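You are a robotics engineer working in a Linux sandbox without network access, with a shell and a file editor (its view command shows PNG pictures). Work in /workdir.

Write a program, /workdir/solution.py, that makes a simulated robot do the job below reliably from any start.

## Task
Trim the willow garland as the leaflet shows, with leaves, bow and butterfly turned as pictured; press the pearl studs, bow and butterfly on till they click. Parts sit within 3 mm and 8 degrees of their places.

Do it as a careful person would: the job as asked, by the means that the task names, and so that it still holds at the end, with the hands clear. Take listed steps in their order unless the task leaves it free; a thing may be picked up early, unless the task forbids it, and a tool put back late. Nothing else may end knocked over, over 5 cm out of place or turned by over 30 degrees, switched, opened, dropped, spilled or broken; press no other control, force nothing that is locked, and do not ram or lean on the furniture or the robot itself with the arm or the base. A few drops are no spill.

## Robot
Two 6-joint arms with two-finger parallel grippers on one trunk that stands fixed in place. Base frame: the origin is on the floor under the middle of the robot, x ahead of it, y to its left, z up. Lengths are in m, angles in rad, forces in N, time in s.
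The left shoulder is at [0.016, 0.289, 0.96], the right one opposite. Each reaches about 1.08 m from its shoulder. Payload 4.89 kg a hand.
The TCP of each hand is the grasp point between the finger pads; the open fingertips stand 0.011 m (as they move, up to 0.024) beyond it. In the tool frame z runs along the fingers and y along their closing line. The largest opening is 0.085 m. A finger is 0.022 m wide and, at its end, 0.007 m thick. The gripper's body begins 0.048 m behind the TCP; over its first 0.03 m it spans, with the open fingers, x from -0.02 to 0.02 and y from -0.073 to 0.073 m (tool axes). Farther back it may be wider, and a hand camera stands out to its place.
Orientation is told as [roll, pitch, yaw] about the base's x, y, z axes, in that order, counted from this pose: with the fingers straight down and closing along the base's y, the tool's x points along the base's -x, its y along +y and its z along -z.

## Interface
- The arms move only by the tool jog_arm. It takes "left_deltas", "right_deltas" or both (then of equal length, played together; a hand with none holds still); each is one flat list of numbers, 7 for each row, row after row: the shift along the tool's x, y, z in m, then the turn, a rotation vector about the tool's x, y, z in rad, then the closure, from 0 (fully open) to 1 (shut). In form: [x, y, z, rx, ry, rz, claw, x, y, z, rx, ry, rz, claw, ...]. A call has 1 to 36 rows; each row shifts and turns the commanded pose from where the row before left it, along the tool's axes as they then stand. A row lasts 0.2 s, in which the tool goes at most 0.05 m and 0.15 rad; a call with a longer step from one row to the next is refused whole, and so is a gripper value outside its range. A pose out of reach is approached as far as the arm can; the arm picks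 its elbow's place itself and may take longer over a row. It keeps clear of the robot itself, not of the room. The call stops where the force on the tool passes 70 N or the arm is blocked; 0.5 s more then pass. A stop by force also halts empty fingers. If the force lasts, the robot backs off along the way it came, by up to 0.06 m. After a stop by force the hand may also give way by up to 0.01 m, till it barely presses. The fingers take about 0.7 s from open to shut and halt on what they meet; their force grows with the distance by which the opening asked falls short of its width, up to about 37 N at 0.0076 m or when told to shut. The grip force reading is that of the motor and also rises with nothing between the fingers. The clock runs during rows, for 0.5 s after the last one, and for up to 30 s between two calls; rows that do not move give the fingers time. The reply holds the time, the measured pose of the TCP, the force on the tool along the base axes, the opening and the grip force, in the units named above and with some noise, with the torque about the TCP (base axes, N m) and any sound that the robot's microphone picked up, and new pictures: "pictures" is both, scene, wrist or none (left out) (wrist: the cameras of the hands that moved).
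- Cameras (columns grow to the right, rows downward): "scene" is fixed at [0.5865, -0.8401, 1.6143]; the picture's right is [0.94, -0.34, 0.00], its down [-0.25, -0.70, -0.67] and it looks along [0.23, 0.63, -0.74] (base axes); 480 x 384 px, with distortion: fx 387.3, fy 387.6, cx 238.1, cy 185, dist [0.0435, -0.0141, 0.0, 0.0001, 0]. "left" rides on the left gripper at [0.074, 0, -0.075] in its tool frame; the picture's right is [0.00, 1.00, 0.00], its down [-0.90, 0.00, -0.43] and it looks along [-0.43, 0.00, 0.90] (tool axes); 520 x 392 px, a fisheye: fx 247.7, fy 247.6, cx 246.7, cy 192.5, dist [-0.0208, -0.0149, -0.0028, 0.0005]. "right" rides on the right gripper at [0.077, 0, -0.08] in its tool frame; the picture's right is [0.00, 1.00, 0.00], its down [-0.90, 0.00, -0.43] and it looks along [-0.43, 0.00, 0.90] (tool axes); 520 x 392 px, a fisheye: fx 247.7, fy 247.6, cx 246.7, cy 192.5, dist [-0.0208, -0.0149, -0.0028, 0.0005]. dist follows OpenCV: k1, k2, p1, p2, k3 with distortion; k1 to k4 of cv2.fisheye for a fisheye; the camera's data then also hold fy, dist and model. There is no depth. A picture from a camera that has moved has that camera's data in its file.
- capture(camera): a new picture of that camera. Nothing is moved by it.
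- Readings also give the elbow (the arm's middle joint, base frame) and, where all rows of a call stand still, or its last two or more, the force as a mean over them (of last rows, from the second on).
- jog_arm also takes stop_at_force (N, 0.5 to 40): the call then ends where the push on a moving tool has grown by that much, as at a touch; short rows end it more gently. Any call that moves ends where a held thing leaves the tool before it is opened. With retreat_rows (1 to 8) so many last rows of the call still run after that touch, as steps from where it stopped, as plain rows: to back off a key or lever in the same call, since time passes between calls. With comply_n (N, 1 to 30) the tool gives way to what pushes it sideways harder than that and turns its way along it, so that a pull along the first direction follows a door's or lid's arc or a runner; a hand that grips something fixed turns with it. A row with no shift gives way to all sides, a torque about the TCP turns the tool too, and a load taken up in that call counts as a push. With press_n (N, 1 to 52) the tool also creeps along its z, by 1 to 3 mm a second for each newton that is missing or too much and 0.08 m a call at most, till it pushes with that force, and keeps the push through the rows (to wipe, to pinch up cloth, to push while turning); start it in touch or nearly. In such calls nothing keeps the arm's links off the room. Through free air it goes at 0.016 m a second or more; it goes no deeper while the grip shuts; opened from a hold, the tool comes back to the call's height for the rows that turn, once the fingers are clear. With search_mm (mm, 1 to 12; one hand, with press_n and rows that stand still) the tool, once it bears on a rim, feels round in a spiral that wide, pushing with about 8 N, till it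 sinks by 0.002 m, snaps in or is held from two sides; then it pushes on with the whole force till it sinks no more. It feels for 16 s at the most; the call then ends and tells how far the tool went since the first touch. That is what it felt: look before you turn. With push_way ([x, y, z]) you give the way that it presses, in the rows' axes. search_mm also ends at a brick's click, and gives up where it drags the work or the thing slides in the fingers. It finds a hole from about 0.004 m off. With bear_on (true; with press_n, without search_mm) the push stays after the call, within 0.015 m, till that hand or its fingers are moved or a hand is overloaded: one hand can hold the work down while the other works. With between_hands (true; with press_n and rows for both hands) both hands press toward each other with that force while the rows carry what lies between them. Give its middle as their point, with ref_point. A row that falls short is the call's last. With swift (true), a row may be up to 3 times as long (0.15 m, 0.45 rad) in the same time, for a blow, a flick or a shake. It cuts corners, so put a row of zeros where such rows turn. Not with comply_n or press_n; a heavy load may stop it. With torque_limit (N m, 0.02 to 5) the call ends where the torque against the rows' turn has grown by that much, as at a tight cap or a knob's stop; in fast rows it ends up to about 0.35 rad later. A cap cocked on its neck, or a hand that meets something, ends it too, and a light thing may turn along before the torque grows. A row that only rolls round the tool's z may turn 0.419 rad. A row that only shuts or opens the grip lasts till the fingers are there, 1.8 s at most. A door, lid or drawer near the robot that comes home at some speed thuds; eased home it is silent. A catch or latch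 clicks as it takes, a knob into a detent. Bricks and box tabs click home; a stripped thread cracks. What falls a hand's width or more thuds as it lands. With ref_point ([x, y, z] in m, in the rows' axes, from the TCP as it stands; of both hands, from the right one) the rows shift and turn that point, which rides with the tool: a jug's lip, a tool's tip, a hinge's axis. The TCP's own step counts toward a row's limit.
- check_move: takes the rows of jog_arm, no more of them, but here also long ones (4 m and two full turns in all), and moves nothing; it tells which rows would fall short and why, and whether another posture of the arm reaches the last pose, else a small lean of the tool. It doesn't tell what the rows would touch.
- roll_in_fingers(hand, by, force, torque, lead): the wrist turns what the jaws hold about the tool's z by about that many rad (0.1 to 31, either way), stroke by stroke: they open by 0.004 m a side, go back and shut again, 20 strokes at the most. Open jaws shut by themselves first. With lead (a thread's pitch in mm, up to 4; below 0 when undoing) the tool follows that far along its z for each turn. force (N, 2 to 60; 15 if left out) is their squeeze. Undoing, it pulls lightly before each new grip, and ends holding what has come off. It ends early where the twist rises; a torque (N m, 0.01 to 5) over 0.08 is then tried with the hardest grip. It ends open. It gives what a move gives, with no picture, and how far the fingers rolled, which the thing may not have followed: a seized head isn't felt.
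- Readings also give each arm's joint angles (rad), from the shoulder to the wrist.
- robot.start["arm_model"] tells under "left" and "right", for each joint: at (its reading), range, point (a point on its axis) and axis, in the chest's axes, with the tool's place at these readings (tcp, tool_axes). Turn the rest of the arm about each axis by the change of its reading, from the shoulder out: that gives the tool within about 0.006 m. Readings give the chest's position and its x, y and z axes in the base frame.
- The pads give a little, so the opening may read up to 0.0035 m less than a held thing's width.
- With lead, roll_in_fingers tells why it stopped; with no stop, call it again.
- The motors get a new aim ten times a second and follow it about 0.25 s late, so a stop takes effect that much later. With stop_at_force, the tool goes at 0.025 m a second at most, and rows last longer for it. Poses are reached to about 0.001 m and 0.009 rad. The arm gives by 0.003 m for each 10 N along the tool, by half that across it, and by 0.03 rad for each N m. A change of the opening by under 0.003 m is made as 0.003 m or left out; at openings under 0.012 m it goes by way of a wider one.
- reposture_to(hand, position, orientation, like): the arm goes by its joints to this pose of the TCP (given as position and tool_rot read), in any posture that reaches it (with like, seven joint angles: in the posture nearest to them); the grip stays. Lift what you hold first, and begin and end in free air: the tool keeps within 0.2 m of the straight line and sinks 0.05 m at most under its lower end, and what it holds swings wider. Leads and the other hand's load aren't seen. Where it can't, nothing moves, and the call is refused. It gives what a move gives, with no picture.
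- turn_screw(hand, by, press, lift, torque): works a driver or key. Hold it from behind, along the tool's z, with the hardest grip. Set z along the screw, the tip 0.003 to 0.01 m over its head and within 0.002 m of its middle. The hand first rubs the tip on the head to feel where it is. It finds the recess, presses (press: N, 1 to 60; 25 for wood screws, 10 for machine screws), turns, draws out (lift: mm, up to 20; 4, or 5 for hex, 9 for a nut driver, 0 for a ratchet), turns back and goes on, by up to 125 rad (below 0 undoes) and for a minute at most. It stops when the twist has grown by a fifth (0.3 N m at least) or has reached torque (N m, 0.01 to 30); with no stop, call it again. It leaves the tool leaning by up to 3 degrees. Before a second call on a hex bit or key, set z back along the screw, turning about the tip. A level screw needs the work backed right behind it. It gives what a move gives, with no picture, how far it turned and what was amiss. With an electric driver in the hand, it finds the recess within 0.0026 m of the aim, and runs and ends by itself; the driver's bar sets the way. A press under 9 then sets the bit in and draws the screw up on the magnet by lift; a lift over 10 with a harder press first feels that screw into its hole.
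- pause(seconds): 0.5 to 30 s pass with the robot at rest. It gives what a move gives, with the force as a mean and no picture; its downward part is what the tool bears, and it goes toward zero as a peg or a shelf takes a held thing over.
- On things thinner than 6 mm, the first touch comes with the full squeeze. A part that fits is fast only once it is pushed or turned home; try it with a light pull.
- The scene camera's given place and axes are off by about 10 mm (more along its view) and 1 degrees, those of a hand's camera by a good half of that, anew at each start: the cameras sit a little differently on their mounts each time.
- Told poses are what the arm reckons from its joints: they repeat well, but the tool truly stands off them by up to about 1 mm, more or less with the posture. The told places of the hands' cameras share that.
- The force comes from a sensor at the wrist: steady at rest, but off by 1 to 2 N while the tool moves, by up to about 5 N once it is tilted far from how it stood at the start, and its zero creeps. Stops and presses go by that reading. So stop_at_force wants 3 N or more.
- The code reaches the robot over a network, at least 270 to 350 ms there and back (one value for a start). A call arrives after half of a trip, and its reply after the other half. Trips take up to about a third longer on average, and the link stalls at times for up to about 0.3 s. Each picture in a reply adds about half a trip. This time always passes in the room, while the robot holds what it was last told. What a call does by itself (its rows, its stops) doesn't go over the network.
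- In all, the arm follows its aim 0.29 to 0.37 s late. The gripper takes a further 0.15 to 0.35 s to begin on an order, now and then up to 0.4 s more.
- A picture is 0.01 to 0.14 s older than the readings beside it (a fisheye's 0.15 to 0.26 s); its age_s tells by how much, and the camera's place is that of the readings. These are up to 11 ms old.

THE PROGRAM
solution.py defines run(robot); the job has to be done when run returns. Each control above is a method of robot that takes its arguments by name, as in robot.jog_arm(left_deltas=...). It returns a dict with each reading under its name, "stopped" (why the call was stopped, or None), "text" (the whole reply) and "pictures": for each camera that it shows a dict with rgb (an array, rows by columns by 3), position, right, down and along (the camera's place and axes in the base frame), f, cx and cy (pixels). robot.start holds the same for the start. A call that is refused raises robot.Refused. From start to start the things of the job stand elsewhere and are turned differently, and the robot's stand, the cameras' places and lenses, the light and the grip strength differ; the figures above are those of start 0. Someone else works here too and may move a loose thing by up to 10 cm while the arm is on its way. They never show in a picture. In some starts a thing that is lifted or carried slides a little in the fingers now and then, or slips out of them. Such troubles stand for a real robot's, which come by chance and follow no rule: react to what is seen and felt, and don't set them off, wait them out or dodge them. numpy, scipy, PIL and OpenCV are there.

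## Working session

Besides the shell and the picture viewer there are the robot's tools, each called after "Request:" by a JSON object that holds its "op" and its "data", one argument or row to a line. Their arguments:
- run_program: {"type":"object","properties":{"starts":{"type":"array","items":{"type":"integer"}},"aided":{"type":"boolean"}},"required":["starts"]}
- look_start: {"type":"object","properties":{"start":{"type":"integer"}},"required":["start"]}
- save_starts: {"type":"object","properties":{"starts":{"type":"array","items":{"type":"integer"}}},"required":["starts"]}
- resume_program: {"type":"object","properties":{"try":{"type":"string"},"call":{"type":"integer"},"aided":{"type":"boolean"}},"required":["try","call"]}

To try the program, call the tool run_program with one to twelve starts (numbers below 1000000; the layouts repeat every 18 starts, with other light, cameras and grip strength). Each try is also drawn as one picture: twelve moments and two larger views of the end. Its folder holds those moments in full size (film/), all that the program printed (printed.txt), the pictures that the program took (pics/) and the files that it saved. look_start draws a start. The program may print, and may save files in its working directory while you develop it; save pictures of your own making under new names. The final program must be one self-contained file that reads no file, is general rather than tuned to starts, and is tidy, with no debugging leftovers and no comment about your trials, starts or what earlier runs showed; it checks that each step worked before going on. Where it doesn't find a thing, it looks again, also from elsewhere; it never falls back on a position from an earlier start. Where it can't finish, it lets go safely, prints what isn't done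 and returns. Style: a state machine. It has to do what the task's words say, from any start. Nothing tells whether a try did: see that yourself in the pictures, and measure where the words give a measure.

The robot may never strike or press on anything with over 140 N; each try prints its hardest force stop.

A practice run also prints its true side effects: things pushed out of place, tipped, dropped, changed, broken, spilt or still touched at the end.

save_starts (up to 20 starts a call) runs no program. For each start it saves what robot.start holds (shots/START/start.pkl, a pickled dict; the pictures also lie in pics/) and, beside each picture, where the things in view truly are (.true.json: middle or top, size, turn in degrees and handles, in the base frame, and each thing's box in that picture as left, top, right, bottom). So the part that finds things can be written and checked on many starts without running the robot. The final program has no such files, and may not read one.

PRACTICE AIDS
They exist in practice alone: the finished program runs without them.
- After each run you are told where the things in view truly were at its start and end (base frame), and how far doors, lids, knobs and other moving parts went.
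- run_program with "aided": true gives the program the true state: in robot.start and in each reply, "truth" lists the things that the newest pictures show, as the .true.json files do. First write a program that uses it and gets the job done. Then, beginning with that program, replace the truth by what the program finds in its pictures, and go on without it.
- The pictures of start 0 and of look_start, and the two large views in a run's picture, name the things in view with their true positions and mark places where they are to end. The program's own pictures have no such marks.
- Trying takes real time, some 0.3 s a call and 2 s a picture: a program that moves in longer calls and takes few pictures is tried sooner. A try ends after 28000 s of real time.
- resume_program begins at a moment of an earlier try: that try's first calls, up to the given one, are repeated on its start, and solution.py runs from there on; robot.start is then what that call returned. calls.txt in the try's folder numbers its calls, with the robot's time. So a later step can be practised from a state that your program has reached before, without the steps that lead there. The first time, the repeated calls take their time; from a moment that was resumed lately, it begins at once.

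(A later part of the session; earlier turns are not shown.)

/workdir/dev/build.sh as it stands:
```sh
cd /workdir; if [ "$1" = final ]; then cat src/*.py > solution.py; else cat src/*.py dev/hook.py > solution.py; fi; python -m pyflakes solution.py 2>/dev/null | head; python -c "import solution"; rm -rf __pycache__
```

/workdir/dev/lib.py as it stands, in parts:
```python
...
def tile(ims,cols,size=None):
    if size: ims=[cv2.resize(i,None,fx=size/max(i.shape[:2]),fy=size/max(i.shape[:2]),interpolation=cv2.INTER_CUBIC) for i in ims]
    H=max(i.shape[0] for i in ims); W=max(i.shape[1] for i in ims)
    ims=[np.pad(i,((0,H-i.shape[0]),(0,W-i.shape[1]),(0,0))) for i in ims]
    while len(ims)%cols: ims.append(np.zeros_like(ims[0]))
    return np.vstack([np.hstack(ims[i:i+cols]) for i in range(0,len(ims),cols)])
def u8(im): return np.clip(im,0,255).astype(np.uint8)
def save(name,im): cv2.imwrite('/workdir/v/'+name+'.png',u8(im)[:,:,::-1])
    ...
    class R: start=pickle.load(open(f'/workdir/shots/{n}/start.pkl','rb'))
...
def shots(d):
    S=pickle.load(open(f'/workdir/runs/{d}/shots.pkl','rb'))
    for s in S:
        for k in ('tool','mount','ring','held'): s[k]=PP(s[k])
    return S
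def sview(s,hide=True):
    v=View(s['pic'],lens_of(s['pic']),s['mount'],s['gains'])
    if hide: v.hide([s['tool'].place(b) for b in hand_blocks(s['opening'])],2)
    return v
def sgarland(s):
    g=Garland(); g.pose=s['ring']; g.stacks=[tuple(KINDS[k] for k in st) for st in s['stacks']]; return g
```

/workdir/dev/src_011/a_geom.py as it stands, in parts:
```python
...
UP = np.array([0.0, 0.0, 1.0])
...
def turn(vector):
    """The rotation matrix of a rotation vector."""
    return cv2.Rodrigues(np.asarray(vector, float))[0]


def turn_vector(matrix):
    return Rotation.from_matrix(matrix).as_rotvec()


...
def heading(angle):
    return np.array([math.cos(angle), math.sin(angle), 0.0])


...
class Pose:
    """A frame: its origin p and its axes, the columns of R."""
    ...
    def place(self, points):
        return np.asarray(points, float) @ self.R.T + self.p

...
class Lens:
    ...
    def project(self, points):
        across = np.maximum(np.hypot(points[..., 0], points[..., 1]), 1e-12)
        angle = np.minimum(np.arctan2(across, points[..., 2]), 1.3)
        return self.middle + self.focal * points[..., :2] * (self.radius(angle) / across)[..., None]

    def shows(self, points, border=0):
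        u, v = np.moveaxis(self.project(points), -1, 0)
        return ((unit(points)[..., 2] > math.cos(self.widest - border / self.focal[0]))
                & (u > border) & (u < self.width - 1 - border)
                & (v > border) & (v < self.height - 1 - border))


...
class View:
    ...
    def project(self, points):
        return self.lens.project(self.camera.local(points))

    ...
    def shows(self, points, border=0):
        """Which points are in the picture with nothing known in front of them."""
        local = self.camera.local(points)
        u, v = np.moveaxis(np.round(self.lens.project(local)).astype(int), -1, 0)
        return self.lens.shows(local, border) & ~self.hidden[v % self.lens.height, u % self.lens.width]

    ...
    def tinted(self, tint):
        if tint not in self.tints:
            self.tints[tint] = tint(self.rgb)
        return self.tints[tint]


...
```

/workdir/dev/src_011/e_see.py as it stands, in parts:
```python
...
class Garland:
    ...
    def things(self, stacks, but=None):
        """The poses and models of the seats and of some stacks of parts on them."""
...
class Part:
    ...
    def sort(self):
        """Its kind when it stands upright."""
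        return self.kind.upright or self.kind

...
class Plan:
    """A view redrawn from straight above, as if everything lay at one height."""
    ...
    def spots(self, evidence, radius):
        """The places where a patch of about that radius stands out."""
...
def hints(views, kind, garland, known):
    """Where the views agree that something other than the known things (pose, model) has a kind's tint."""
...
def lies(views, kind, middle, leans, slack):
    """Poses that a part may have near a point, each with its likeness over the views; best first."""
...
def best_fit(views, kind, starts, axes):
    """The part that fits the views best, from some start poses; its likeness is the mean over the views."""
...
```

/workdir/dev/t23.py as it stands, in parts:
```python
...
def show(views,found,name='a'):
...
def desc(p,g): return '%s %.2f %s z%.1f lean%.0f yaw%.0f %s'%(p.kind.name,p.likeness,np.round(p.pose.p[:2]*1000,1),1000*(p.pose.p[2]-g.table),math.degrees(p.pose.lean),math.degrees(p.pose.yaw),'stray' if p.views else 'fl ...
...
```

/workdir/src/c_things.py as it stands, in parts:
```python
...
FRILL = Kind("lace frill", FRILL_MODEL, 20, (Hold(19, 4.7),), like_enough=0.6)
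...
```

```bash
cd /workdir; cat dev/t23.py; grep -n "def eyelets" -B1 -A14 src/a_geom.py; cat > dev/t27.py <<'E'
exec(open('/workdir/dev/lib.py').read())
ims=[]
for d,i in (('011_start1',51),('011_start8',39),('011_start3',139)):
    S=shots(d)
    for k in range(i,i+3):
        v=sview(S[k]); t=v.tinted(eyelets); g=sgarland(S[k])
        im=u8(np.dstack([255*t.clip(0,1),v.rgb[...,1]*0.5,v.rgb[...,2]*0.5])).copy()
        for sp in Plan(v,g.table+0.006).spots(t*~v.hidden,FRILL.model.radius): cv2.circle(im,tuple(int(x) for x in v.project(sp)),6,(0,255,0),2)
        ims.append(im)
save('a',tile(ims,3,420))
E
python dev/t27.py
```

```text
exec(open('/workdir/dev/lib.py').read())
def show(views,found,name='a'):
    ims=[]
    for p in found:
        for v in (p.views or views)[:4]:
            pt=Patch(v,p.kind.model,p.pose,6); sh=pt.draw(p.pose); k=220/max(sh.shape[1:])
            im=cv2.resize(u8(v.rgb[pt.window]),None,fx=k,fy=k,interpolation=cv2.INTER_CUBIC).copy()
            pt.softness=0.5; m=cv2.resize(1-pt.draw(p.pose)[0],None,fx=k,fy=k,interpolation=cv2.INTER_CUBIC)>0.5
            cv2.drawContours(im,cv2.findContours(m.astype(np.uint8),cv2.RETR_LIST,cv2.CHAIN_APPROX_NONE)[0],-1,(255,0,0),1); ims.append(im)
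    if ims: save(name,tile(ims,6))
def desc(p,g): return '%s %.2f %s z%.1f lean%.0f yaw%.0f %s'%(p.kind.name,p.likeness,np.round(p.pose.p[:2]*1000,1),1000*(p.pose.p[2]-g.table),math.degrees(p.pose.lean),math.degrees(p.pose.yaw),'stray' if p.views else 'flat')
if __name__=='__main__':
    allf=[]; S=None
    for a in sys.argv[1:]:
        if 'start' in a: S=shots(a); continue
        i,j=map(int,a.split('-')); V=[sview(s) for s in S[i:j+1]]; g=sgarland(S[j]); kind=(KINDS+FALLEN)[S[i]['task']['kind']]; kind=kind.upright or kind; t0=time.time()
        print(a,'hints',[np.round((p-[0,0,g.table])*1000).tolist() for p in hints(V,kind,g,list(g.things(g.stacks)))][:6])
        F=sought(V,kind,g,[],1)
        for p in F: print('  ',desc(p,g)); p.views=p.views or V
        allf+=F; print('   %.0fs'%(time.time()-t0))
    show(V,allf)
208-
209:def eyelets(rgb):
210-    """How far each pixel is a small dark spot in something pale."""
211-    kernel = cv2.getStructuringElement(cv2.MORPH_ELLIPSE, (11, 11))
212-    depth = cv2.morphologyEx(lightness(rgb), cv2.MORPH_BLACKHAT, kernel)
213-    return 3 * np.tanh(depth / 35) * cv2.morphologyEx(paleness(rgb), cv2.MORPH_CLOSE, kernel)
214-
215-
216-def true_colour(rgb):
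217-    return rgb
```

View /workdir/v/a.png

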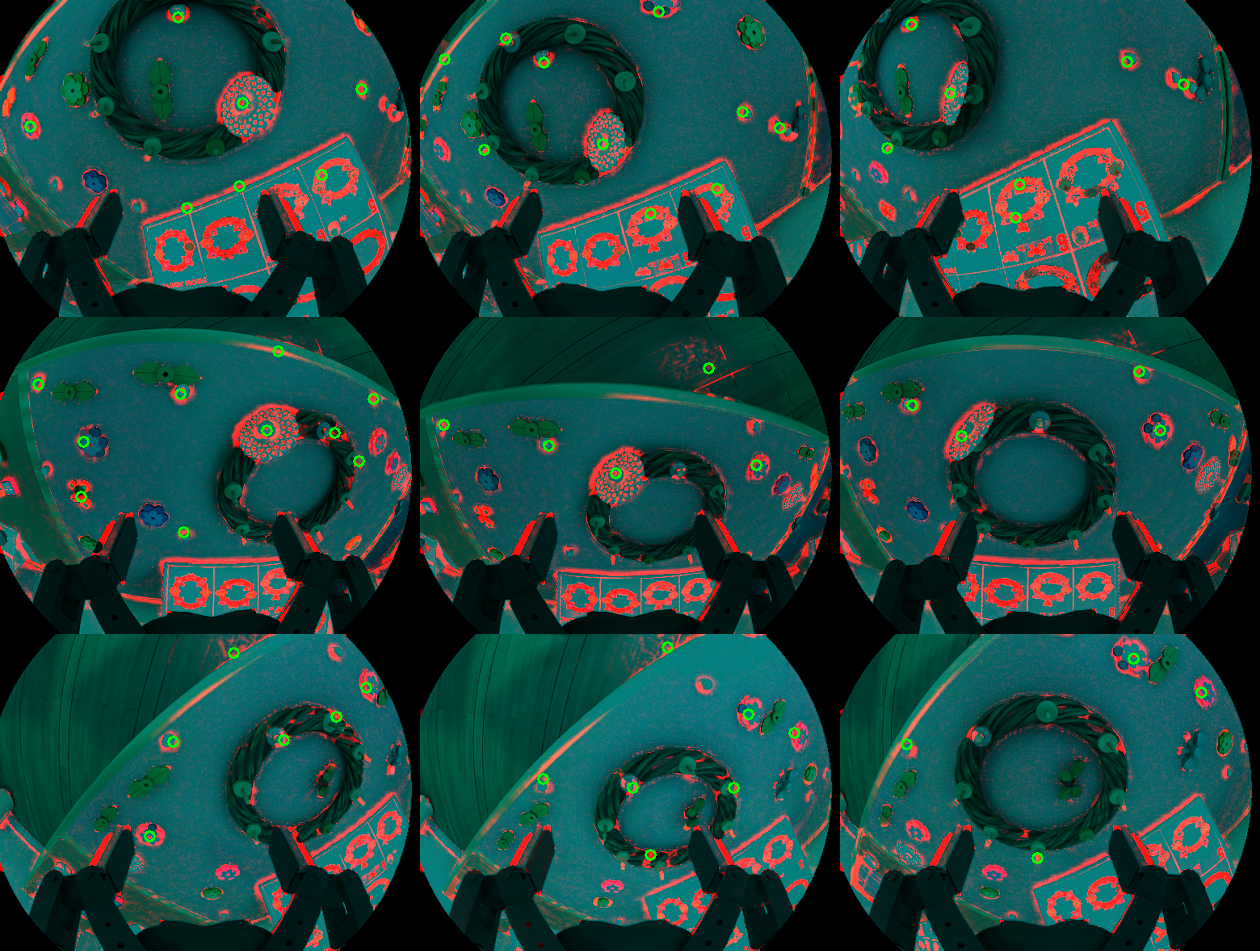

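```bash
cd /workdir; cat > dev/t28.py <<'E'
exec(open('/workdir/dev/t23.py').read().split("if __name__")[0])
def promise2(views, kind, pose):
    rim = kind.model.radius * np.array([heading(k * math.pi / 12) for k in range(24)])
    fills = [0.0, 0.0]
    for view in views:
        points = pose.place(np.multiply.outer([0.15, 0.45, 0.7, 0.9, 1.15, 1.4], rim))
        if view.shows(points[:4]).all():
            u, v = np.moveaxis(view.project(points).astype(np.float32), -1, 0)
            tint = cv2.remap(view.tinted(kind.model.tint), u, v, cv2.INTER_LINEAR).clip(0, 1)
            fills.append(tint[:4].mean() - 0.5 * tint[4:].mean())
    return sum(sorted(fills)[-3:])
out=[]
for d,i in (('011_start1',51),('011_start8',39)):
    S=shots(d); V=[sview(s) for s in S[i:i+4]]; g=sgarland(S[i+3]); kind=FRILL
    H=hints(V,kind,g,list(g.things(g.stacks))); print([np.round((p-[0,0,g.table])*1000).tolist() for p in H][:4])
    pt=H[0]; t0=time.time()
    print('level',[round(x[0],2) for x in lies(V,kind,pt,[np.zeros(3)],0.02)])
    leans=[l*heading(k*math.pi/3) for l in (0.3,0.65) for k in range(6)]
    L=lies(V,kind,pt,leans,0.008); print([(round(a,2),round(math.degrees(p.lean))) for a,p in L[:5]],time.time()-t0)
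    p=best_fit(V,kind,[p for _,p in L[:2]],range(6)); print(desc(p,g),time.time()-t0); p.views=V; out.append(p)
    leans=[l*heading(k*math.pi/8) for l in (0.2,0.35,0.5,0.65,0.8,0.95) for k in range(16)]
    leans.sort(key=lambda l:-promise2(V,kind,Pose(pt,turn(l)))); print(np.round(leans[:3],2),np.round(turn_vector(p.pose.R@turn(-UP*p.pose.yaw)),2))
show(V,out)
E
python dev/t28.py
```

```text
[[866.0, 37.0, 30.0], [931.0, 346.0, 6.0], [885.0, 251.0, 6.0], [746.0, -4.0, 6.0]]
level [np.float64(0.17), np.float64(0.17), np.float64(0.16), np.float64(0.15), np.float64(0.14)]
[(np.float64(0.21), 37), (np.float64(0.2), 37), (np.float64(0.2), 37), (np.float64(0.19), 17), (np.float64(0.18), 37)] 0.7662367820739746
lace frill 0.60 [867.9  41. ] z31.7 lean59 yaw18 flat 3.76674485206604
[[ 0.57 -0.57  0.  ]
 [ 0.67 -0.67  0.  ]
 [ 0.46 -0.46  0.  ]] [ 0.73 -0.72  0.  ]
[[724.0, -118.0, 34.0], [666.0, 122.0, 6.0], [604.0, 65.0, 6.0], [719.0, -218.0, 6.0]]
level [np.float64(0.18), np.float64(0.18), np.float64(0.17), np.float64(0.16), np.float64(0.15)]
[(np.float64(0.18), 37), (np.float64(0.18), 37), (np.float64(0.18), 37), (np.float64(0.18), 37), (np.float64(0.17), 37)] 0.802459716796875
lace frill 0.46 [ 728.3 -114.5] z33.6 lean68 yaw-3 flat 5.192756175994873
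[[ 0.67 -0.67  0.  ]
 [ 0.31 -0.74  0.  ]
 [ 0.57 -0.57  0.  ]] [ 0.94 -0.73  0.  ]
```

View /workdir/v/a.png

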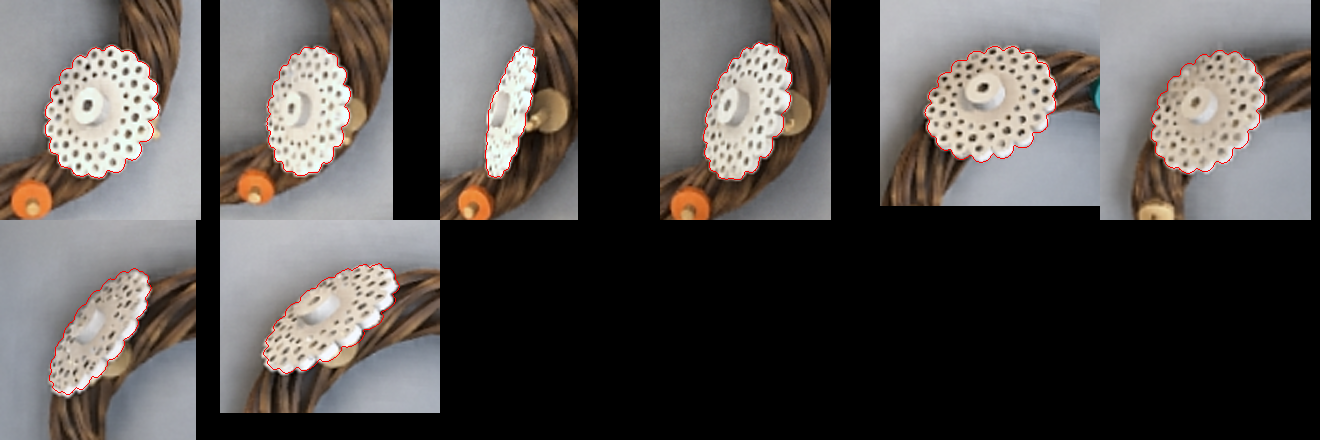

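```bash
cd /workdir; sh dev/build.sh; python -c "import ast;ast.parse(open('solution.py').read())"
```

```text
(no output)
```

Request:
{"op": "run_program", "data": {
  "starts": [43,56,63,65,66,67,68,69,70,71,59,62]
}}

```text
start 43: the program ran to its end; ended at 1220 s after 385 calls; force stops 0; side effects: none; picture: runs/014_start43/film.png
truly, at the start (base frame, m): willow ring middle [0.794, -0.024, 0.772], turned -79.0 degrees; leaf pair middle [0.626, 0.136, 0.745], turned -68.0 degrees; leaf pair middle [0.596, 0.263, 0.745], turned -84.0 degrees; leaf pair middle [0.695, -0.247, 0.745], turned -84.0 degrees; leaf pair middle [0.905, -0.422, 0.745], turned -141.0 degrees; lace frill middle [0.743, 0.415, 0.745], turned 106.0 degrees; lace frill middle [0.771, -0.436, 0.745], turned -68.0 degrees; pink wooden flower middle [0.673, 0.187, 0.745], turned -79.0 degrees; pink wooden flower middle [0.829, -0.318, 0.745], turned 15.0 degrees; yellow wooden flower middle [0.969, -0.229, 0.745], turned -23.0 degrees; yellow wooden flower middle [0.875, 0.197, 0.745], turned -131.0 degrees; purple wooden flower middle [0.809, -0.169, 0.745], turned -43.0 degrees; purple wooden flower middle [0.925, 0.305, 0.745], turned 142.0 degrees; pearl stud middle [0.92, 0.228, 0.749], turned -131.0 degrees; pearl stud middle [1.002, -0.294, 0.749], turned -112.0 degrees; pearl stud middle [0.929, -0.279, 0.749], turned 143.0 degrees
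truly, at the end (base frame, m): willow ring middle [0.795, -0.022, 0.772], turned -79.0 degrees; leaf pair middle [0.854, 0.065, 0.779], turned 57.0 degrees; leaf pair middle [0.708, 0.037, 0.779], turned -34.0 degrees; leaf pair middle [0.737, -0.109, 0.779], turned 57.0 degrees; leaf pair middle [0.883, -0.08, 0.779], turned 146.0 degrees; lace frill middle [0.775, 0.081, 0.779], turned 101.0 degrees; lace frill middle [0.816, -0.124, 0.779], turned -38.0 degrees; pink wooden flower middle [0.708, 0.037, 0.79], turned -94.0 degrees; pink wooden flower middle [0.738, -0.109, 0.79], turned -3.0 degrees; yellow wooden flower middle [0.816, -0.124, 0.79], turned -18.0 degrees; yellow wooden flower middle [0.775, 0.081, 0.79], turned -139.0 degrees; purple wooden flower middle [0.883, -0.08, 0.79], turned -94.0 degrees; purple wooden flower middle [0.853, 0.065, 0.79], turned 116.0 degrees; pearl stud middle [0.854, 0.066, 0.804], turned -144.0 degrees; pearl stud middle [0.883, -0.08, 0.804], turned -96.0 degrees; pearl stud middle [0.816, -0.125, 0.804], turned 155.0 degrees
Setback: the fingers did not come down round the lace frill
Setback: the butterfly sits badly in the fingers
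Setback: the butterfly sits badly in the fingers
Setback: the butterfly sits badly in the fingers
Setback: the butterfly sits badly in the fingers
Setback: the butterfly sits badly in the fingers
Setback: the butterfly sits badly in the fingers
The garland is trimmed.

start 56: the program ran to its end; ended at 1089 s after 375 calls; force stops 0; side effects: none; picture: runs/014_start56/film.png
truly, at the start (base frame, m): willow ring middle [0.83, -0.059, 0.772], turned -79.0 degrees; leaf pair middle [0.654, 0.11, 0.745], turned -73.0 degrees; leaf pair middle [0.641, 0.261, 0.745], turned 109.0 degrees; leaf pair middle [0.69, -0.214, 0.745], turned 129.0 degrees; leaf pair middle [1.05, -0.465, 0.745], turned 9.0 degrees; lace frill middle [0.894, 0.241, 0.745], turned -140.0 degrees; lace frill middle [0.815, -0.505, 0.745], turned 48.0 degrees; pink wooden flower middle [0.73, 0.115, 0.745], turned -66.0 degrees; pink wooden flower middle [0.979, -0.339, 0.745], turned 10.0 degrees; yellow wooden flower middle [0.848, -0.383, 0.745], turned -4.0 degrees; yellow wooden flower middle [0.816, 0.155, 0.745], turned 13.0 degrees; purple wooden flower middle [0.825, -0.238, 0.745], turned -61.0 degrees; purple wooden flower middle [0.753, 0.369, 0.745], turned 126.0 degrees; pearl stud middle [0.827, 0.278, 0.749], turned -137.0 degrees; pearl stud middle [0.902, -0.437, 0.749], turned 18.0 degrees; pearl stud middle [1.082, -0.297, 0.749], turned 135.0 degrees
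truly, at the end (base frame, m): willow ring middle [0.826, -0.061, 0.772], turned -79.0 degrees; leaf pair middle [0.739, -0.002, 0.779], turned -35.0 degrees; leaf pair middle [0.885, 0.025, 0.779], turned -124.0 degrees; leaf pair middle [0.766, -0.147, 0.779], turned -125.0 degrees; leaf pair middle [0.912, -0.12, 0.779], turned -35.0 degrees; lace frill middle [0.807, 0.042, 0.779], turned -160.0 degrees; lace frill middle [0.845, -0.164, 0.779], turned 80.0 degrees; pink wooden flower middle [0.739, -0.002, 0.79], turned -95.0 degrees; pink wooden flower middle [0.766, -0.147, 0.79], turned -5.0 degrees; yellow wooden flower middle [0.845, -0.164, 0.79], turned -19.0 degrees; yellow wooden flower middle [0.806, 0.042, 0.79], turned 40.0 degrees; purple wooden flower middle [0.912, -0.12, 0.79], turned -93.0 degrees; purple wooden flower middle [0.885, 0.025, 0.79], turned 114.0 degrees; pearl stud middle [0.885, 0.025, 0.804], turned -150.0 degrees; pearl stud middle [0.845, -0.164, 0.804], turned 39.0 degrees; pearl stud middle [0.912, -0.121, 0.804], turned -149.0 degrees
Setback: the arm could not go on (the pose is out of reach)
Setback: the butterfly is not where it was
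Setback: no butterfly was found within reach
Setback: no butterfly was found within reach
Giving up: no butterfly was found within reach
Not done: butterfly on seat 0

start 63: the program ran to its end; ended at 759 s after 261 calls; force stops 1, the hardest at 87 N; side effects: none; picture: runs/014_start63/film.png
truly, at the start (base frame, m): willow ring middle [0.794, -0.026, 0.772], turned -80.0 degrees; leaf pair middle [0.624, 0.136, 0.745], turned -72.0 degrees; leaf pair middle [0.619, 0.263, 0.745], turned -83.0 degrees; leaf pair middle [0.695, -0.247, 0.745], turned -84.0 degrees; leaf pair middle [0.728, -0.395, 0.745], turned -100.0 degrees; lace frill middle [0.654, 0.365, 0.745], turned 46.0 degrees; lace frill middle [0.824, -0.483, 0.745], turned 125.0 degrees; pink wooden flower middle [0.69, 0.194, 0.745], turned -136.0 degrees; pink wooden flower middle [1.02, -0.335, 0.745], turned 102.0 degrees; yellow wooden flower middle [0.851, -0.296, 0.745], turned -177.0 degrees; yellow wooden flower middle [0.9, 0.264, 0.745], turned -54.0 degrees; purple wooden flower middle [0.997, -0.223, 0.745], turned 63.0 degrees; purple wooden flower middle [0.927, 0.361, 0.745], turned -52.0 degrees; pearl stud middle [0.86, 0.301, 0.749], turned 30.0 degrees; pearl stud middle [0.906, -0.266, 0.749], turned 68.0 degrees; pearl stud middle [0.861, -0.416, 0.749], turned 157.0 degrees
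truly, at the end (base frame, m): willow ring middle [0.821, -0.153, 0.772], turned -93.0 degrees; leaf pair middle [0.75, -0.075, 0.779], turned -49.0 degrees; leaf pair middle [0.899, -0.083, 0.779], turned 35.0 degrees; leaf pair middle [0.742, -0.223, 0.779], turned 40.0 degrees; leaf pair middle [0.891, -0.231, 0.779], turned -50.0 degrees; lace frill middle [0.826, -0.048, 0.779], turned 7.0 degrees; lace frill middle [0.815, -0.257, 0.779], turned 145.0 degrees; pink wooden flower middle [0.75, -0.075, 0.79], turned -169.0 degrees; pink wooden flower middle [0.742, -0.223, 0.79], turned 100.0 degrees; yellow wooden flower middle [0.815, -0.257, 0.79], turned -157.0 degrees; yellow wooden flower middle [0.826, -0.048, 0.79], turned -97.0 degrees; purple wooden flower middle [0.891, -0.23, 0.79], turned 75.0 degrees; purple wooden flower middle [0.899, -0.082, 0.79], turned -90.0 degrees; pearl stud middle [0.86, 0.3, 0.749], turned 30.0 degrees; pearl stud middle [0.815, -0.258, 0.804], turned 66.0 degrees; pearl stud middle [0.743, -0.223, 0.804], turned 169.0 degrees
Setback: the arm could not go on (the pose is out of reach)
Setback: the pearl stud is not where it was
Setback: the lying pearl stud has moved
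Setback: the lying pearl stud has moved
Setback: the arm could not go on (stopped in row 11 (right hand): the force on the tool passed its limit at 87 N (the readings are from after the stop); the commanded pose is now the measured one)
Setback: the lying pearl stud had to be set straight
Setback: the ring is not where it was
Giving up: the ring is not where it was
Not done: pearl stud on seat 1, pearl stud on seat 2, pearl stud on seat 3, pearl stud on seat 7, butterfly on seat 0, bow on seat 4

start 65: the program ran to its end; ended at 873 s after 322 calls; force stops 0; side effects: none; picture: runs/014_start65/film.png
truly, at the start (base frame, m): willow ring middle [0.83, -0.059, 0.772], turned -79.0 degrees; leaf pair middle [0.663, 0.149, 0.745], turned 36.0 degrees; leaf pair middle [0.631, 0.228, 0.745], turned -84.0 degrees; leaf pair middle [0.707, -0.283, 0.745], turned -138.0 degrees; leaf pair middle [0.79, -0.431, 0.745], turned -52.0 degrees; lace frill middle [1.013, 0.323, 0.745], turned -40.0 degrees; lace frill middle [0.96, -0.473, 0.745], turned 15.0 degrees; pink wooden flower middle [0.709, 0.097, 0.745], turned -63.0 degrees; pink wooden flower middle [1.057, -0.283, 0.745], turned 43.0 degrees; yellow wooden flower middle [0.775, -0.519, 0.745], turned 62.0 degrees; yellow wooden flower middle [0.734, 0.392, 0.745], turned -150.0 degrees; purple wooden flower middle [0.949, -0.289, 0.745], turned -68.0 degrees; purple wooden flower middle [0.712, 0.29, 0.745], turned 104.0 degrees; pearl stud middle [0.916, 0.224, 0.749], turned 172.0 degrees; pearl stud middle [0.9, -0.349, 0.749], turned -25.0 degrees; pearl stud middle [0.728, -0.333, 0.749], turned -141.0 degrees
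truly, at the end (base frame, m): willow ring middle [0.831, -0.06, 0.772], turned -79.0 degrees; leaf pair middle [0.89, 0.026, 0.779], turned 56.0 degrees; leaf pair middle [0.745, -0.001, 0.779], turned -34.0 degrees; leaf pair middle [0.772, -0.147, 0.779], turned -124.0 degrees; leaf pair middle [0.917, -0.12, 0.779], turned -34.0 degrees; lace frill middle [0.812, 0.042, 0.779], turned -59.0 degrees; lace frill middle [0.85, -0.163, 0.779], turned 41.0 degrees; pink wooden flower middle [0.745, -0.002, 0.79], turned -96.0 degrees; pink wooden flower middle [0.772, -0.147, 0.79], turned 56.0 degrees; yellow wooden flower middle [0.85, -0.163, 0.79], turned 41.0 degrees; yellow wooden flower middle [0.812, 0.042, 0.79], turned 160.0 degrees; purple wooden flower middle [0.917, -0.12, 0.79], turned -34.0 degrees; purple wooden flower middle [0.89, 0.027, 0.79], turned 116.0 degrees; pearl stud middle [0.89, 0.026, 0.804], turned 156.0 degrees; pearl stud middle [0.918, -0.12, 0.804], turned -17.0 degrees; pearl stud middle [0.772, -0.147, 0.804], turned -136.0 degrees
The garland is trimmed.

start 66: the program ran to its end; ended at 921 s after 329 calls; force stops 0; side effects: none; picture: runs/014_start66/film.png
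truly, at the start (base frame, m): willow ring middle [0.801, -0.093, 0.772], turned -77.0 degrees; leaf pair middle [0.631, 0.063, 0.745], turned -78.0 degrees; leaf pair middle [0.59, 0.188, 0.745], turned -88.0 degrees; leaf pair middle [1.079, -0.477, 0.745], turned -74.0 degrees; leaf pair middle [0.729, -0.435, 0.745], turned -59.0 degrees; lace frill middle [0.704, 0.29, 0.745], turned -102.0 degrees; lace frill middle [0.771, -0.563, 0.745], turned 25.0 degrees; pink wooden flower middle [0.568, 0.303, 0.745], turned -57.0 degrees; pink wooden flower middle [0.689, -0.319, 0.745], turned 62.0 degrees; yellow wooden flower middle [0.909, -0.338, 0.745], turned -56.0 degrees; yellow wooden flower middle [0.959, 0.249, 0.745], turned -46.0 degrees; purple wooden flower middle [1.019, -0.385, 0.745], turned 144.0 degrees; purple wooden flower middle [0.667, 0.145, 0.745], turned -29.0 degrees; pearl stud middle [0.872, 0.255, 0.749], turned 179.0 degrees; pearl stud middle [0.929, -0.484, 0.749], turned -92.0 degrees; pearl stud middle [0.738, -0.37, 0.749], turned 154.0 degrees
truly, at the end (base frame, m): willow ring middle [0.796, -0.095, 0.772], turned -77.0 degrees; leaf pair middle [0.852, -0.006, 0.779], turned -122.0 degrees; leaf pair middle [0.708, -0.04, 0.779], turned 148.0 degrees; leaf pair middle [0.885, -0.15, 0.779], turned -32.0 degrees; leaf pair middle [0.741, -0.184, 0.779], turned 58.0 degrees; lace frill middle [0.773, 0.007, 0.779], turned -117.0 degrees; lace frill middle [0.82, -0.197, 0.779], turned 63.0 degrees; pink wooden flower middle [0.708, -0.039, 0.79], turned -92.0 degrees; pink wooden flower middle [0.741, -0.184, 0.79], turned 58.0 degrees; yellow wooden flower middle [0.82, -0.197, 0.79], turned -77.0 degrees; yellow wooden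 flower middle [0.773, 0.007, 0.79], turned -78.0 degrees; purple wooden flower middle [0.885, -0.15, 0.79], turned -152.0 degrees; purple wooden flower middle [0.852, -0.006, 0.79], turned -62.0 degrees; pearl stud middle [0.852, -0.006, 0.804], turned 156.0 degrees; pearl stud middle [0.82, -0.197, 0.804], turned -78.0 degrees; pearl stud middle [0.741, -0.184, 0.804], turned 172.0 degrees
Setback: the butterfly sits badly in the fingers
Setback: the butterfly sits badly in the fingers
The garland is trimmed.

start 67: the program ran to its end; ended at 828 s after 310 calls; force stops 0; side effects: none; picture: runs/014_start67/film.png
truly, at the start (base frame, m): willow ring middle [0.794, -0.024, 0.772], turned -79.0 degrees; leaf pair middle [0.592, 0.147, 0.745], turned 101.0 degrees; leaf pair middle [0.562, 0.267, 0.745], turned 89.0 degrees; leaf pair middle [0.695, -0.247, 0.745], turned -84.0 degrees; leaf pair middle [0.728, -0.398, 0.745], turned -78.0 degrees; lace frill middle [0.671, 0.331, 0.745], turned -79.0 degrees; lace frill middle [1.008, -0.431, 0.745], turned 159.0 degrees; pink wooden flower middle [0.727, 0.181, 0.745], turned -61.0 degrees; pink wooden flower middle [0.8, -0.335, 0.745], turned -71.0 degrees; yellow wooden flower middle [0.87, -0.162, 0.745], turned -19.0 degrees; yellow wooden flower middle [0.897, 0.303, 0.745], turned -139.0 degrees; purple wooden flower middle [0.857, -0.271, 0.745], turned -1.0 degrees; purple wooden flower middle [0.649, 0.227, 0.745], turned -11.0 degrees; pearl stud middle [0.814, 0.347, 0.749], turned -12.0 degrees; pearl stud middle [0.999, -0.26, 0.749], turned 40.0 degrees; pearl stud middle [0.9, -0.227, 0.749], turned 148.0 degrees
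truly, at the end (base frame, m): willow ring middle [0.795, -0.024, 0.772], turned -79.0 degrees; leaf pair middle [0.853, 0.063, 0.779], turned -124.0 degrees; leaf pair middle [0.708, 0.033, 0.779], turned 146.0 degrees; leaf pair middle [0.737, -0.112, 0.779], turned 56.0 degrees; leaf pair middle [0.882, -0.083, 0.779], turned -34.0 degrees; lace frill middle [0.775, 0.079, 0.779], turned -98.0 degrees; lace frill middle [0.816, -0.127, 0.779], turned 179.0 degrees; pink wooden flower middle [0.708, 0.033, 0.79], turned -93.0 degrees; pink wooden flower middle [0.737, -0.112, 0.79], turned -63.0 degrees; yellow wooden flower middle [0.816, -0.127, 0.79], turned 102.0 degrees; yellow wooden flower middle [0.774, 0.079, 0.79], turned -139.0 degrees; purple wooden flower middle [0.883, -0.083, 0.79], turned -34.0 degrees; purple wooden flower middle [0.854, 0.063, 0.79], turned -3.0 degrees; pearl stud middle [0.774, 0.078, 0.804], turned -32.0 degrees; pearl stud middle [0.883, -0.083, 0.804], turned 46.0 degrees; pearl stud middle [0.816, -0.127, 0.804], turned 160.0 degrees
Setback: the fingers did not come down round the purple flower
The garland is trimmed.

start 68: the program ran to its end; ended at 1467 s after 458 calls; force stops 0; side effects: none; picture: runs/014_start68/film.png
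truly, at the start (base frame, m): willow ring middle [0.799, -0.017, 0.772], turned -83.0 degrees; leaf pair middle [0.619, 0.146, 0.745], turned -73.0 degrees; leaf pair middle [0.603, 0.326, 0.745], turned 111.0 degrees; leaf pair middle [0.703, -0.253, 0.745], turned -79.0 degrees; leaf pair middle [0.684, -0.357, 0.745], turned 110.0 degrees; lace frill middle [0.95, 0.448, 0.745], turned -70.0 degrees; lace frill middle [0.771, -0.461, 0.745], turned 151.0 degrees; pink wooden flower middle [0.927, 0.252, 0.745], turned -156.0 degrees; pink wooden flower middle [0.794, -0.331, 0.745], turned 22.0 degrees; yellow wooden flower middle [0.967, -0.321, 0.745], turned -97.0 degrees; yellow wooden flower middle [0.718, 0.321, 0.745], turned 124.0 degrees; purple wooden flower middle [0.873, -0.283, 0.745], turned 128.0 degrees; purple wooden flower middle [0.687, 0.245, 0.745], turned -128.0 degrees; pearl stud middle [0.569, 0.207, 0.749], turned -137.0 degrees; pearl stud middle [0.961, -0.405, 0.749], turned -82.0 degrees; pearl stud middle [0.856, -0.385, 0.749], turned -74.0 degrees
truly, at the end (base frame, m): willow ring middle [0.804, -0.016, 0.772], turned -85.0 degrees; leaf pair middle [0.725, 0.052, 0.779], turned -42.0 degrees; leaf pair middle [0.872, 0.064, 0.779], turned -129.0 degrees; leaf pair middle [0.884, -0.084, 0.779], turned -40.0 degrees; leaf pair middle [0.737, -0.096, 0.779], turned -130.0 degrees; lace frill middle [0.796, 0.089, 0.779], turned -105.0 degrees; lace frill middle [0.813, -0.121, 0.779], turned 175.0 degrees; pink wooden flower middle [0.724, 0.052, 0.79], turned 139.0 degrees; pink wooden flower middle [0.737, -0.096, 0.79], turned -10.0 degrees; yellow wooden flower middle [0.813, -0.121, 0.79], turned -85.0 degrees;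 yellow wooden flower middle [0.796, 0.088, 0.79], turned 94.0 degrees; purple wooden flower middle [0.884, -0.085, 0.79], turned 140.0 degrees; purple wooden flower middle [0.873, 0.064, 0.79], turned -131.0 degrees; pearl stud middle [0.796, 0.089, 0.804], turned -142.0 degrees; pearl stud middle [0.884, -0.084, 0.804], turned -62.0 degrees; pearl stud middle [0.736, -0.096, 0.804], turned -48.0 degrees
Setback: the butterfly sits badly in the fingers
Setback: the butterfly sits badly in the fingers
Setback: the butterfly sits badly in the fingers
Setback: the butterfly sits badly in the fingers
Setback: the butterfly sits badly in the fingers
Setback: the butterfly sits badly in the fingers
Setback: the butterfly sits badly in the fingers
Setback: the butterfly sits badly in the fingers
Setback: the butterfly sits badly in the fingers
Setback: the butterfly sits badly in the fingers
Setback: the butterfly sits badly in the fingers
Setback: the butterfly sits badly in the fingers
Setback: the butterfly sits badly in the fingers
Giving up: the butterfly sits badly in the fingers
Not done: butterfly on seat 0

start 69: the program ran to its end; ended at 925 s after 345 calls; force stops 0; side effects: none; picture: runs/014_start69/film.png
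truly, at the start (base frame, m): willow ring middle [0.83, -0.059, 0.772], turned -79.0 degrees; leaf pair middle [0.654, 0.11, 0.745], turned -73.0 degrees; leaf pair middle [0.632, 0.258, 0.745], turned 64.0 degrees; leaf pair middle [0.762, -0.344, 0.745], turned -83.0 degrees; leaf pair middle [0.786, -0.494, 0.745], turned -40.0 degrees; lace frill middle [0.764, 0.335, 0.745], turned -136.0 degrees; lace frill middle [0.886, -0.407, 0.745], turned -112.0 degrees; pink wooden flower middle [0.73, 0.115, 0.745], turned -66.0 degrees; pink wooden flower middle [1.018, -0.376, 0.745], turned 32.0 degrees; yellow wooden flower middle [0.885, -0.197, 0.745], turned -35.0 degrees; yellow wooden flower middle [0.841, 0.149, 0.745], turned 5.0 degrees; purple wooden flower middle [0.939, -0.264, 0.745], turned -48.0 degrees; purple wooden flower middle [0.745, 0.218, 0.745], turned -23.0 degrees; pearl stud middle [0.908, 0.364, 0.749], turned -103.0 degrees; pearl stud middle [1.077, -0.295, 0.749], turned -46.0 degrees; pearl stud middle [0.697, -0.236, 0.749], turned 98.0 degrees
truly, at the end (base frame, m): willow ring middle [0.831, -0.06, 0.772], turned -79.0 degrees; leaf pair middle [0.745, -0.001, 0.779], turned -34.0 degrees; leaf pair middle [0.89, 0.027, 0.779], turned 56.0 degrees; leaf pair middle [0.917, -0.119, 0.779], turned -34.0 degrees; leaf pair middle [0.772, -0.146, 0.779], turned 56.0 degrees; lace frill middle [0.812, 0.044, 0.779], turned -159.0 degrees; lace frill middle [0.85, -0.163, 0.779], turned -100.0 degrees; pink wooden flower middle [0.745, 0.0, 0.79], turned -95.0 degrees; pink wooden flower middle [0.772, -0.146, 0.79], turned 56.0 degrees; yellow wooden flower middle [0.85, -0.163, 0.79], turned -140.0 degrees; yellow wooden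 flower middle [0.812, 0.043, 0.79], turned 41.0 degrees; purple wooden flower middle [0.917, -0.119, 0.79], turned -34.0 degrees; purple wooden flower middle [0.89, 0.027, 0.79], turned -4.0 degrees; pearl stud middle [0.812, 0.044, 0.804], turned -132.0 degrees; pearl stud middle [0.918, -0.119, 0.804], turned -50.0 degrees; pearl stud middle [0.85, -0.163, 0.804], turned 109.0 degrees
Setback: the arm could not go on (the pose is out of reach)
Setback: the pearl stud is not where it was
Setback: the pearl stud is not home
Setback: the arm could not go on (the pose is out of reach)
The garland is trimmed.

start 70: the program ran to its end; ended at 878 s after 325 calls; force stops 0; side effects: none; picture: runs/014_start70/film.png
truly, at the start (base frame, m): willow ring middle [0.794, -0.024, 0.772], turned -79.0 degrees; leaf pair middle [0.639, 0.145, 0.745], turned -8.0 degrees; leaf pair middle [0.591, 0.243, 0.745], turned 64.0 degrees; leaf pair middle [0.694, -0.275, 0.745], turned -59.0 degrees; leaf pair middle [1.05, -0.397, 0.745], turned 174.0 degrees; lace frill middle [0.63, 0.356, 0.745], turned 118.0 degrees; lace frill middle [0.781, -0.348, 0.745], turned -102.0 degrees; pink wooden flower middle [0.76, 0.426, 0.745], turned 18.0 degrees; pink wooden flower middle [0.884, -0.386, 0.745], turned 42.0 degrees; yellow wooden flower middle [0.799, -0.217, 0.745], turned -33.0 degrees; yellow wooden flower middle [0.703, 0.206, 0.745], turned 24.0 degrees; purple wooden flower middle [0.952, -0.183, 0.745], turned -146.0 degrees; purple wooden flower middle [0.872, 0.369, 0.745], turned 122.0 degrees; pearl stud middle [0.862, 0.282, 0.749], turned 90.0 degrees; pearl stud middle [0.93, -0.316, 0.749], turned -75.0 degrees; pearl stud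 middle [0.936, -0.419, 0.749], turned 11.0 degrees
truly, at the end (base frame, m): willow ring middle [0.791, -0.028, 0.772], turned -80.0 degrees; leaf pair middle [0.851, 0.058, 0.779], turned 54.0 degrees; leaf pair middle [0.705, 0.032, 0.779], turned -33.0 degrees; leaf pair middle [0.731, -0.114, 0.779], turned 56.0 degrees; leaf pair middle [0.876, -0.088, 0.779], turned 142.0 degrees; lace frill middle [0.773, 0.076, 0.779], turned 100.0 degrees; lace frill middle [0.809, -0.131, 0.779], turned -80.0 degrees; pink wooden flower middle [0.705, 0.032, 0.79], turned -33.0 degrees; pink wooden flower middle [0.731, -0.114, 0.79], turned 59.0 degrees; yellow wooden flower middle [0.809, -0.131, 0.79], turned -80.0 degrees; yellow wooden flower middle [0.773, 0.075, 0.79], turned 40.0 degrees; purple wooden flower middle [0.876, -0.088, 0.79], turned -156.0 degrees; purple wooden flower middle [0.851, 0.058, 0.79], turned 113.0 degrees; pearl stud middle [0.773, 0.076, 0.804], turned 72.0 degrees; pearl stud middle [0.877, -0.088, 0.804], turned -56.0 degrees; pearl stud middle [0.809, -0.131, 0.804], turned 31.0 degrees
Setback: the fingers did not come down round the purple flower
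The garland is trimmed.

start 71: the program ran to its end; ended at 576 s after 172 calls; force stops 0; side effects: none; picture: runs/014_start71/film.png
truly, at the start (base frame, m): willow ring middle [0.816, -0.035, 0.772], turned -81.0 degrees; leaf pair middle [0.908, 0.207, 0.745], turned -13.0 degrees; leaf pair middle [0.55, 0.303, 0.745], turned 105.0 degrees; leaf pair middle [0.693, -0.267, 0.745], turned -110.0 degrees; leaf pair middle [0.995, -0.262, 0.745], turned 33.0 degrees; lace frill middle [0.671, 0.331, 0.745], turned -79.0 degrees; lace frill middle [1.052, -0.414, 0.745], turned -170.0 degrees; pink wooden flower middle [0.68, 0.161, 0.745], turned -60.0 degrees; pink wooden flower middle [0.786, -0.321, 0.745], turned -25.0 degrees; yellow wooden flower middle [0.822, -0.223, 0.745], turned -37.0 degrees; yellow wooden flower middle [0.59, 0.149, 0.745], turned -135.0 degrees; purple wooden flower middle [0.943, -0.394, 0.745], turned -135.0 degrees; purple wooden flower middle [0.823, 0.352, 0.745], turned 63.0 degrees; pearl stud middle [0.594, 0.074, 0.749], turned -82.0 degrees; pearl stud middle [0.743, -0.384, 0.749], turned 32.0 degrees; pearl stud middle [0.98, -0.197, 0.749], turned 159.0 degrees
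truly, at the end (base frame, m): willow ring middle [0.816, -0.035, 0.772], turned -81.0 degrees; leaf pair middle [0.879, 0.05, 0.779], turned 54.0 degrees; leaf pair middle [0.731, 0.027, 0.779], turned 144.0 degrees; leaf pair middle [0.754, -0.12, 0.779], turned -126.0 degrees; leaf pair middle [0.902, -0.097, 0.779], turned -36.0 degrees; lace frill middle [0.8, 0.069, 0.779], turned -100.0 degrees; lace frill middle [1.052, -0.414, 0.745], turned -170.0 degrees; pink wooden flower middle [0.68, 0.161, 0.745], turned -60.0 degrees; pink wooden flower middle [0.786, -0.321, 0.745], turned -25.0 degrees; yellow wooden flower middle [0.822, -0.223, 0.745], turned -37.0 degrees; yellow wooden flower middle [0.59, 0.149, 0.745], turned -135.0 degrees; purple wooden flower middle [0.943, -0.394, 0.745], turned -135.0 degrees; purple wooden flower middle [0.823, 0.352, 0.745], turned 63.0 degrees; pearl stud middle [0.594, 0.074, 0.749], turned -82.0 degrees; pearl stud middle [0.743, -0.384, 0.749], turned 32.0 degrees; pearl stud middle [0.98, -0.197, 0.749], turned 159.0 degrees
Setback: no lace frill was found within reach
Setback: no lace frill was found within reach
Setback: no lace frill was found within reach
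Setback: no lace frill was found within reach
Giving up: no lace frill was found within reach
Not done: lace frill on seat 6, purple flower on seat 1, yellow flower on seat 2, pink flower on seat 3, pink flower on seat 5, yellow flower on seat 6, purple flower on seat 7, pearl stud on seat 1, pearl stud on seat 2, pearl stud on seat 3, pearl stud on seat 5, pearl stud on seat 6, pearl stud on seat 7, butterfly on seat 0, bow on seat 4

start 59: the program ran to its end; ended at 977 s after 341 calls; force stops 0; side effects: none; picture: runs/014_start59/film.png
truly, at the start (base frame, m): willow ring middle [0.794, -0.113, 0.772], turned -88.0 degrees; leaf pair middle [0.62, 0.057, 0.745], turned -80.0 degrees; leaf pair middle [0.646, 0.281, 0.745], turned -60.0 degrees; leaf pair middle [0.906, -0.518, 0.745], turned 171.0 degrees; leaf pair middle [0.745, -0.482, 0.745], turned 2.0 degrees; lace frill middle [0.924, 0.227, 0.745], turned -146.0 degrees; lace frill middle [1.005, -0.477, 0.745], turned 154.0 degrees; pink wooden flower middle [0.694, 0.079, 0.745], turned -66.0 degrees; pink wooden flower middle [0.807, -0.556, 0.745], turned 153.0 degrees; yellow wooden flower middle [0.66, -0.305, 0.745], turned 112.0 degrees; yellow wooden flower middle [0.795, 0.065, 0.745], turned -25.0 degrees; purple wooden flower middle [0.844, -0.374, 0.745], turned 138.0 degrees; purple wooden flower middle [0.621, 0.199, 0.745], turned 48.0 degrees; pearl stud middle [0.569, 0.278, 0.749], turned -77.0 degrees; pearl stud middle [0.998, -0.276, 0.749], turned -151.0 degrees; pearl stud middle [0.918, -0.326, 0.749], turned 59.0 degrees
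truly, at the end (base frame, m): willow ring middle [0.791, -0.111, 0.772], turned -89.0 degrees; leaf pair middle [0.715, -0.039, 0.779], turned -44.0 degrees; leaf pair middle [0.863, -0.036, 0.779], turned 46.0 degrees; leaf pair middle [0.866, -0.184, 0.779], turned 135.0 degrees; leaf pair middle [0.718, -0.187, 0.779], turned 47.0 degrees; lace frill middle [0.788, -0.007, 0.779], turned -171.0 degrees; lace frill middle [0.793, -0.216, 0.779], turned 171.0 degrees; pink wooden flower middle [0.715, -0.038, 0.79], turned -103.0 degrees; pink wooden flower middle [0.718, -0.187, 0.79], turned 166.0 degrees; yellow wooden flower middle [0.793, -0.216, 0.79], turned 151.0 degrees; yellow wooden flower middle [0.788, -0.006, 0.79], turned 31.0 degrees; purple wooden flower middle [0.866, -0.184, 0.79], turned 136.0 degrees; purple wooden flower middle [0.863, -0.036, 0.79], turned 46.0 degrees; pearl stud middle [0.788, -0.006, 0.804], turned -95.0 degrees; pearl stud middle [0.866, -0.184, 0.804], turned -147.0 degrees; pearl stud middle [0.793, -0.216, 0.804], turned 61.0 degrees
Setback: the fingers did not come down round the leaf pair
Setback: the arm could not go on (the pose is out of reach)
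Setback: the bow is not where it was
Setback: the bow is not home
Setback: the arm could not go on (the pose is out of reach)
The garland is trimmed.

start 62: the program ran to its end; ended at 1429 s after 492 calls; force stops 0; side effects: none; picture: runs/014_start62/film.png
truly, at the start (base frame, m): willow ring middle [0.801, -0.024, 0.772], turned -81.0 degrees; leaf pair middle [0.63, 0.373, 0.745], turned 48.0 degrees; leaf pair middle [0.59, 0.274, 0.745], turned -80.0 degrees; leaf pair middle [0.695, -0.247, 0.745], turned -84.0 degrees; leaf pair middle [0.736, -0.379, 0.745], turned -85.0 degrees; lace frill middle [0.703, 0.321, 0.745], turned -68.0 degrees; lace frill middle [0.785, -0.497, 0.745], turned 50.0 degrees; pink wooden flower middle [0.667, 0.131, 0.745], turned -80.0 degrees; pink wooden flower middle [0.809, -0.338, 0.745], turned 46.0 degrees; yellow wooden flower middle [1.065, -0.369, 0.745], turned 122.0 degrees; yellow wooden flower middle [0.932, 0.306, 0.745], turned 88.0 degrees; purple wooden flower middle [0.921, -0.228, 0.745], turned 155.0 degrees; purple wooden flower middle [0.683, 0.234, 0.745], turned -32.0 degrees; pearl stud middle [0.898, 0.246, 0.749], turned -76.0 degrees; pearl stud middle [0.722, -0.456, 0.749], turned -10.0 degrees; pearl stud middle [0.88, -0.444, 0.749], turned -43.0 degrees
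truly, at the end (base frame, m): willow ring middle [0.806, -0.026, 0.772], turned -82.0 degrees; leaf pair middle [0.868, 0.058, 0.779], turned 54.0 degrees; leaf pair middle [0.722, 0.036, 0.779], turned -36.0 degrees; leaf pair middle [0.744, -0.11, 0.779], turned 53.0 degrees; leaf pair middle [0.89, -0.088, 0.779], turned -39.0 degrees; lace frill middle [0.791, 0.078, 0.779], turned -81.0 degrees; lace frill middle [0.821, -0.129, 0.779], turned 78.0 degrees; pink wooden flower middle [0.722, 0.037, 0.79], turned -97.0 degrees; pink wooden flower middle [0.744, -0.11, 0.79], turned 53.0 degrees; yellow wooden flower middle [0.822, -0.129, 0.79], turned 99.0 degrees; yellow wooden flower middle [0.791, 0.078, 0.79], turned 37.0 degrees; purple wooden flower middle [0.891, -0.088, 0.79], turned -160.0 degrees; purple wooden flower middle [0.868, 0.059, 0.79], turned -6.0 degrees; pearl stud middle [0.869, 0.059, 0.804], turned -92.0 degrees; pearl stud middle [0.744, -0.11, 0.804], turned 13.0 degrees; pearl stud middle [0.822, -0.13, 0.804], turned -24.0 degrees
Setback: the arm could not go on (the pose is out of reach)
Setback: the pearl stud is not where it was
Setback: the lying pearl stud had to be set straight
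Setback: the butterfly sits badly in the fingers
Setback: the butterfly sits badly in the fingers
Setback: the butterfly sits badly in the fingers
Setback: the butterfly sits badly in the fingers
Setback: the butterfly sits badly in the fingers
Setback: the butterfly sits badly in the fingers
Setback: the butterfly sits badly in the fingers
Setback: the butterfly sits badly in the fingers
Setback: the butterfly sits badly in the fingers
Setback: the butterfly sits badly in the fingers
Setback: the butterfly sits badly in the fingers
Setback: the butterfly sits badly in the fingers
Setback: the butterfly sits badly in the fingers
Giving up: the butterfly sits badly in the fingers
Not done: butterfly on seat 0
```

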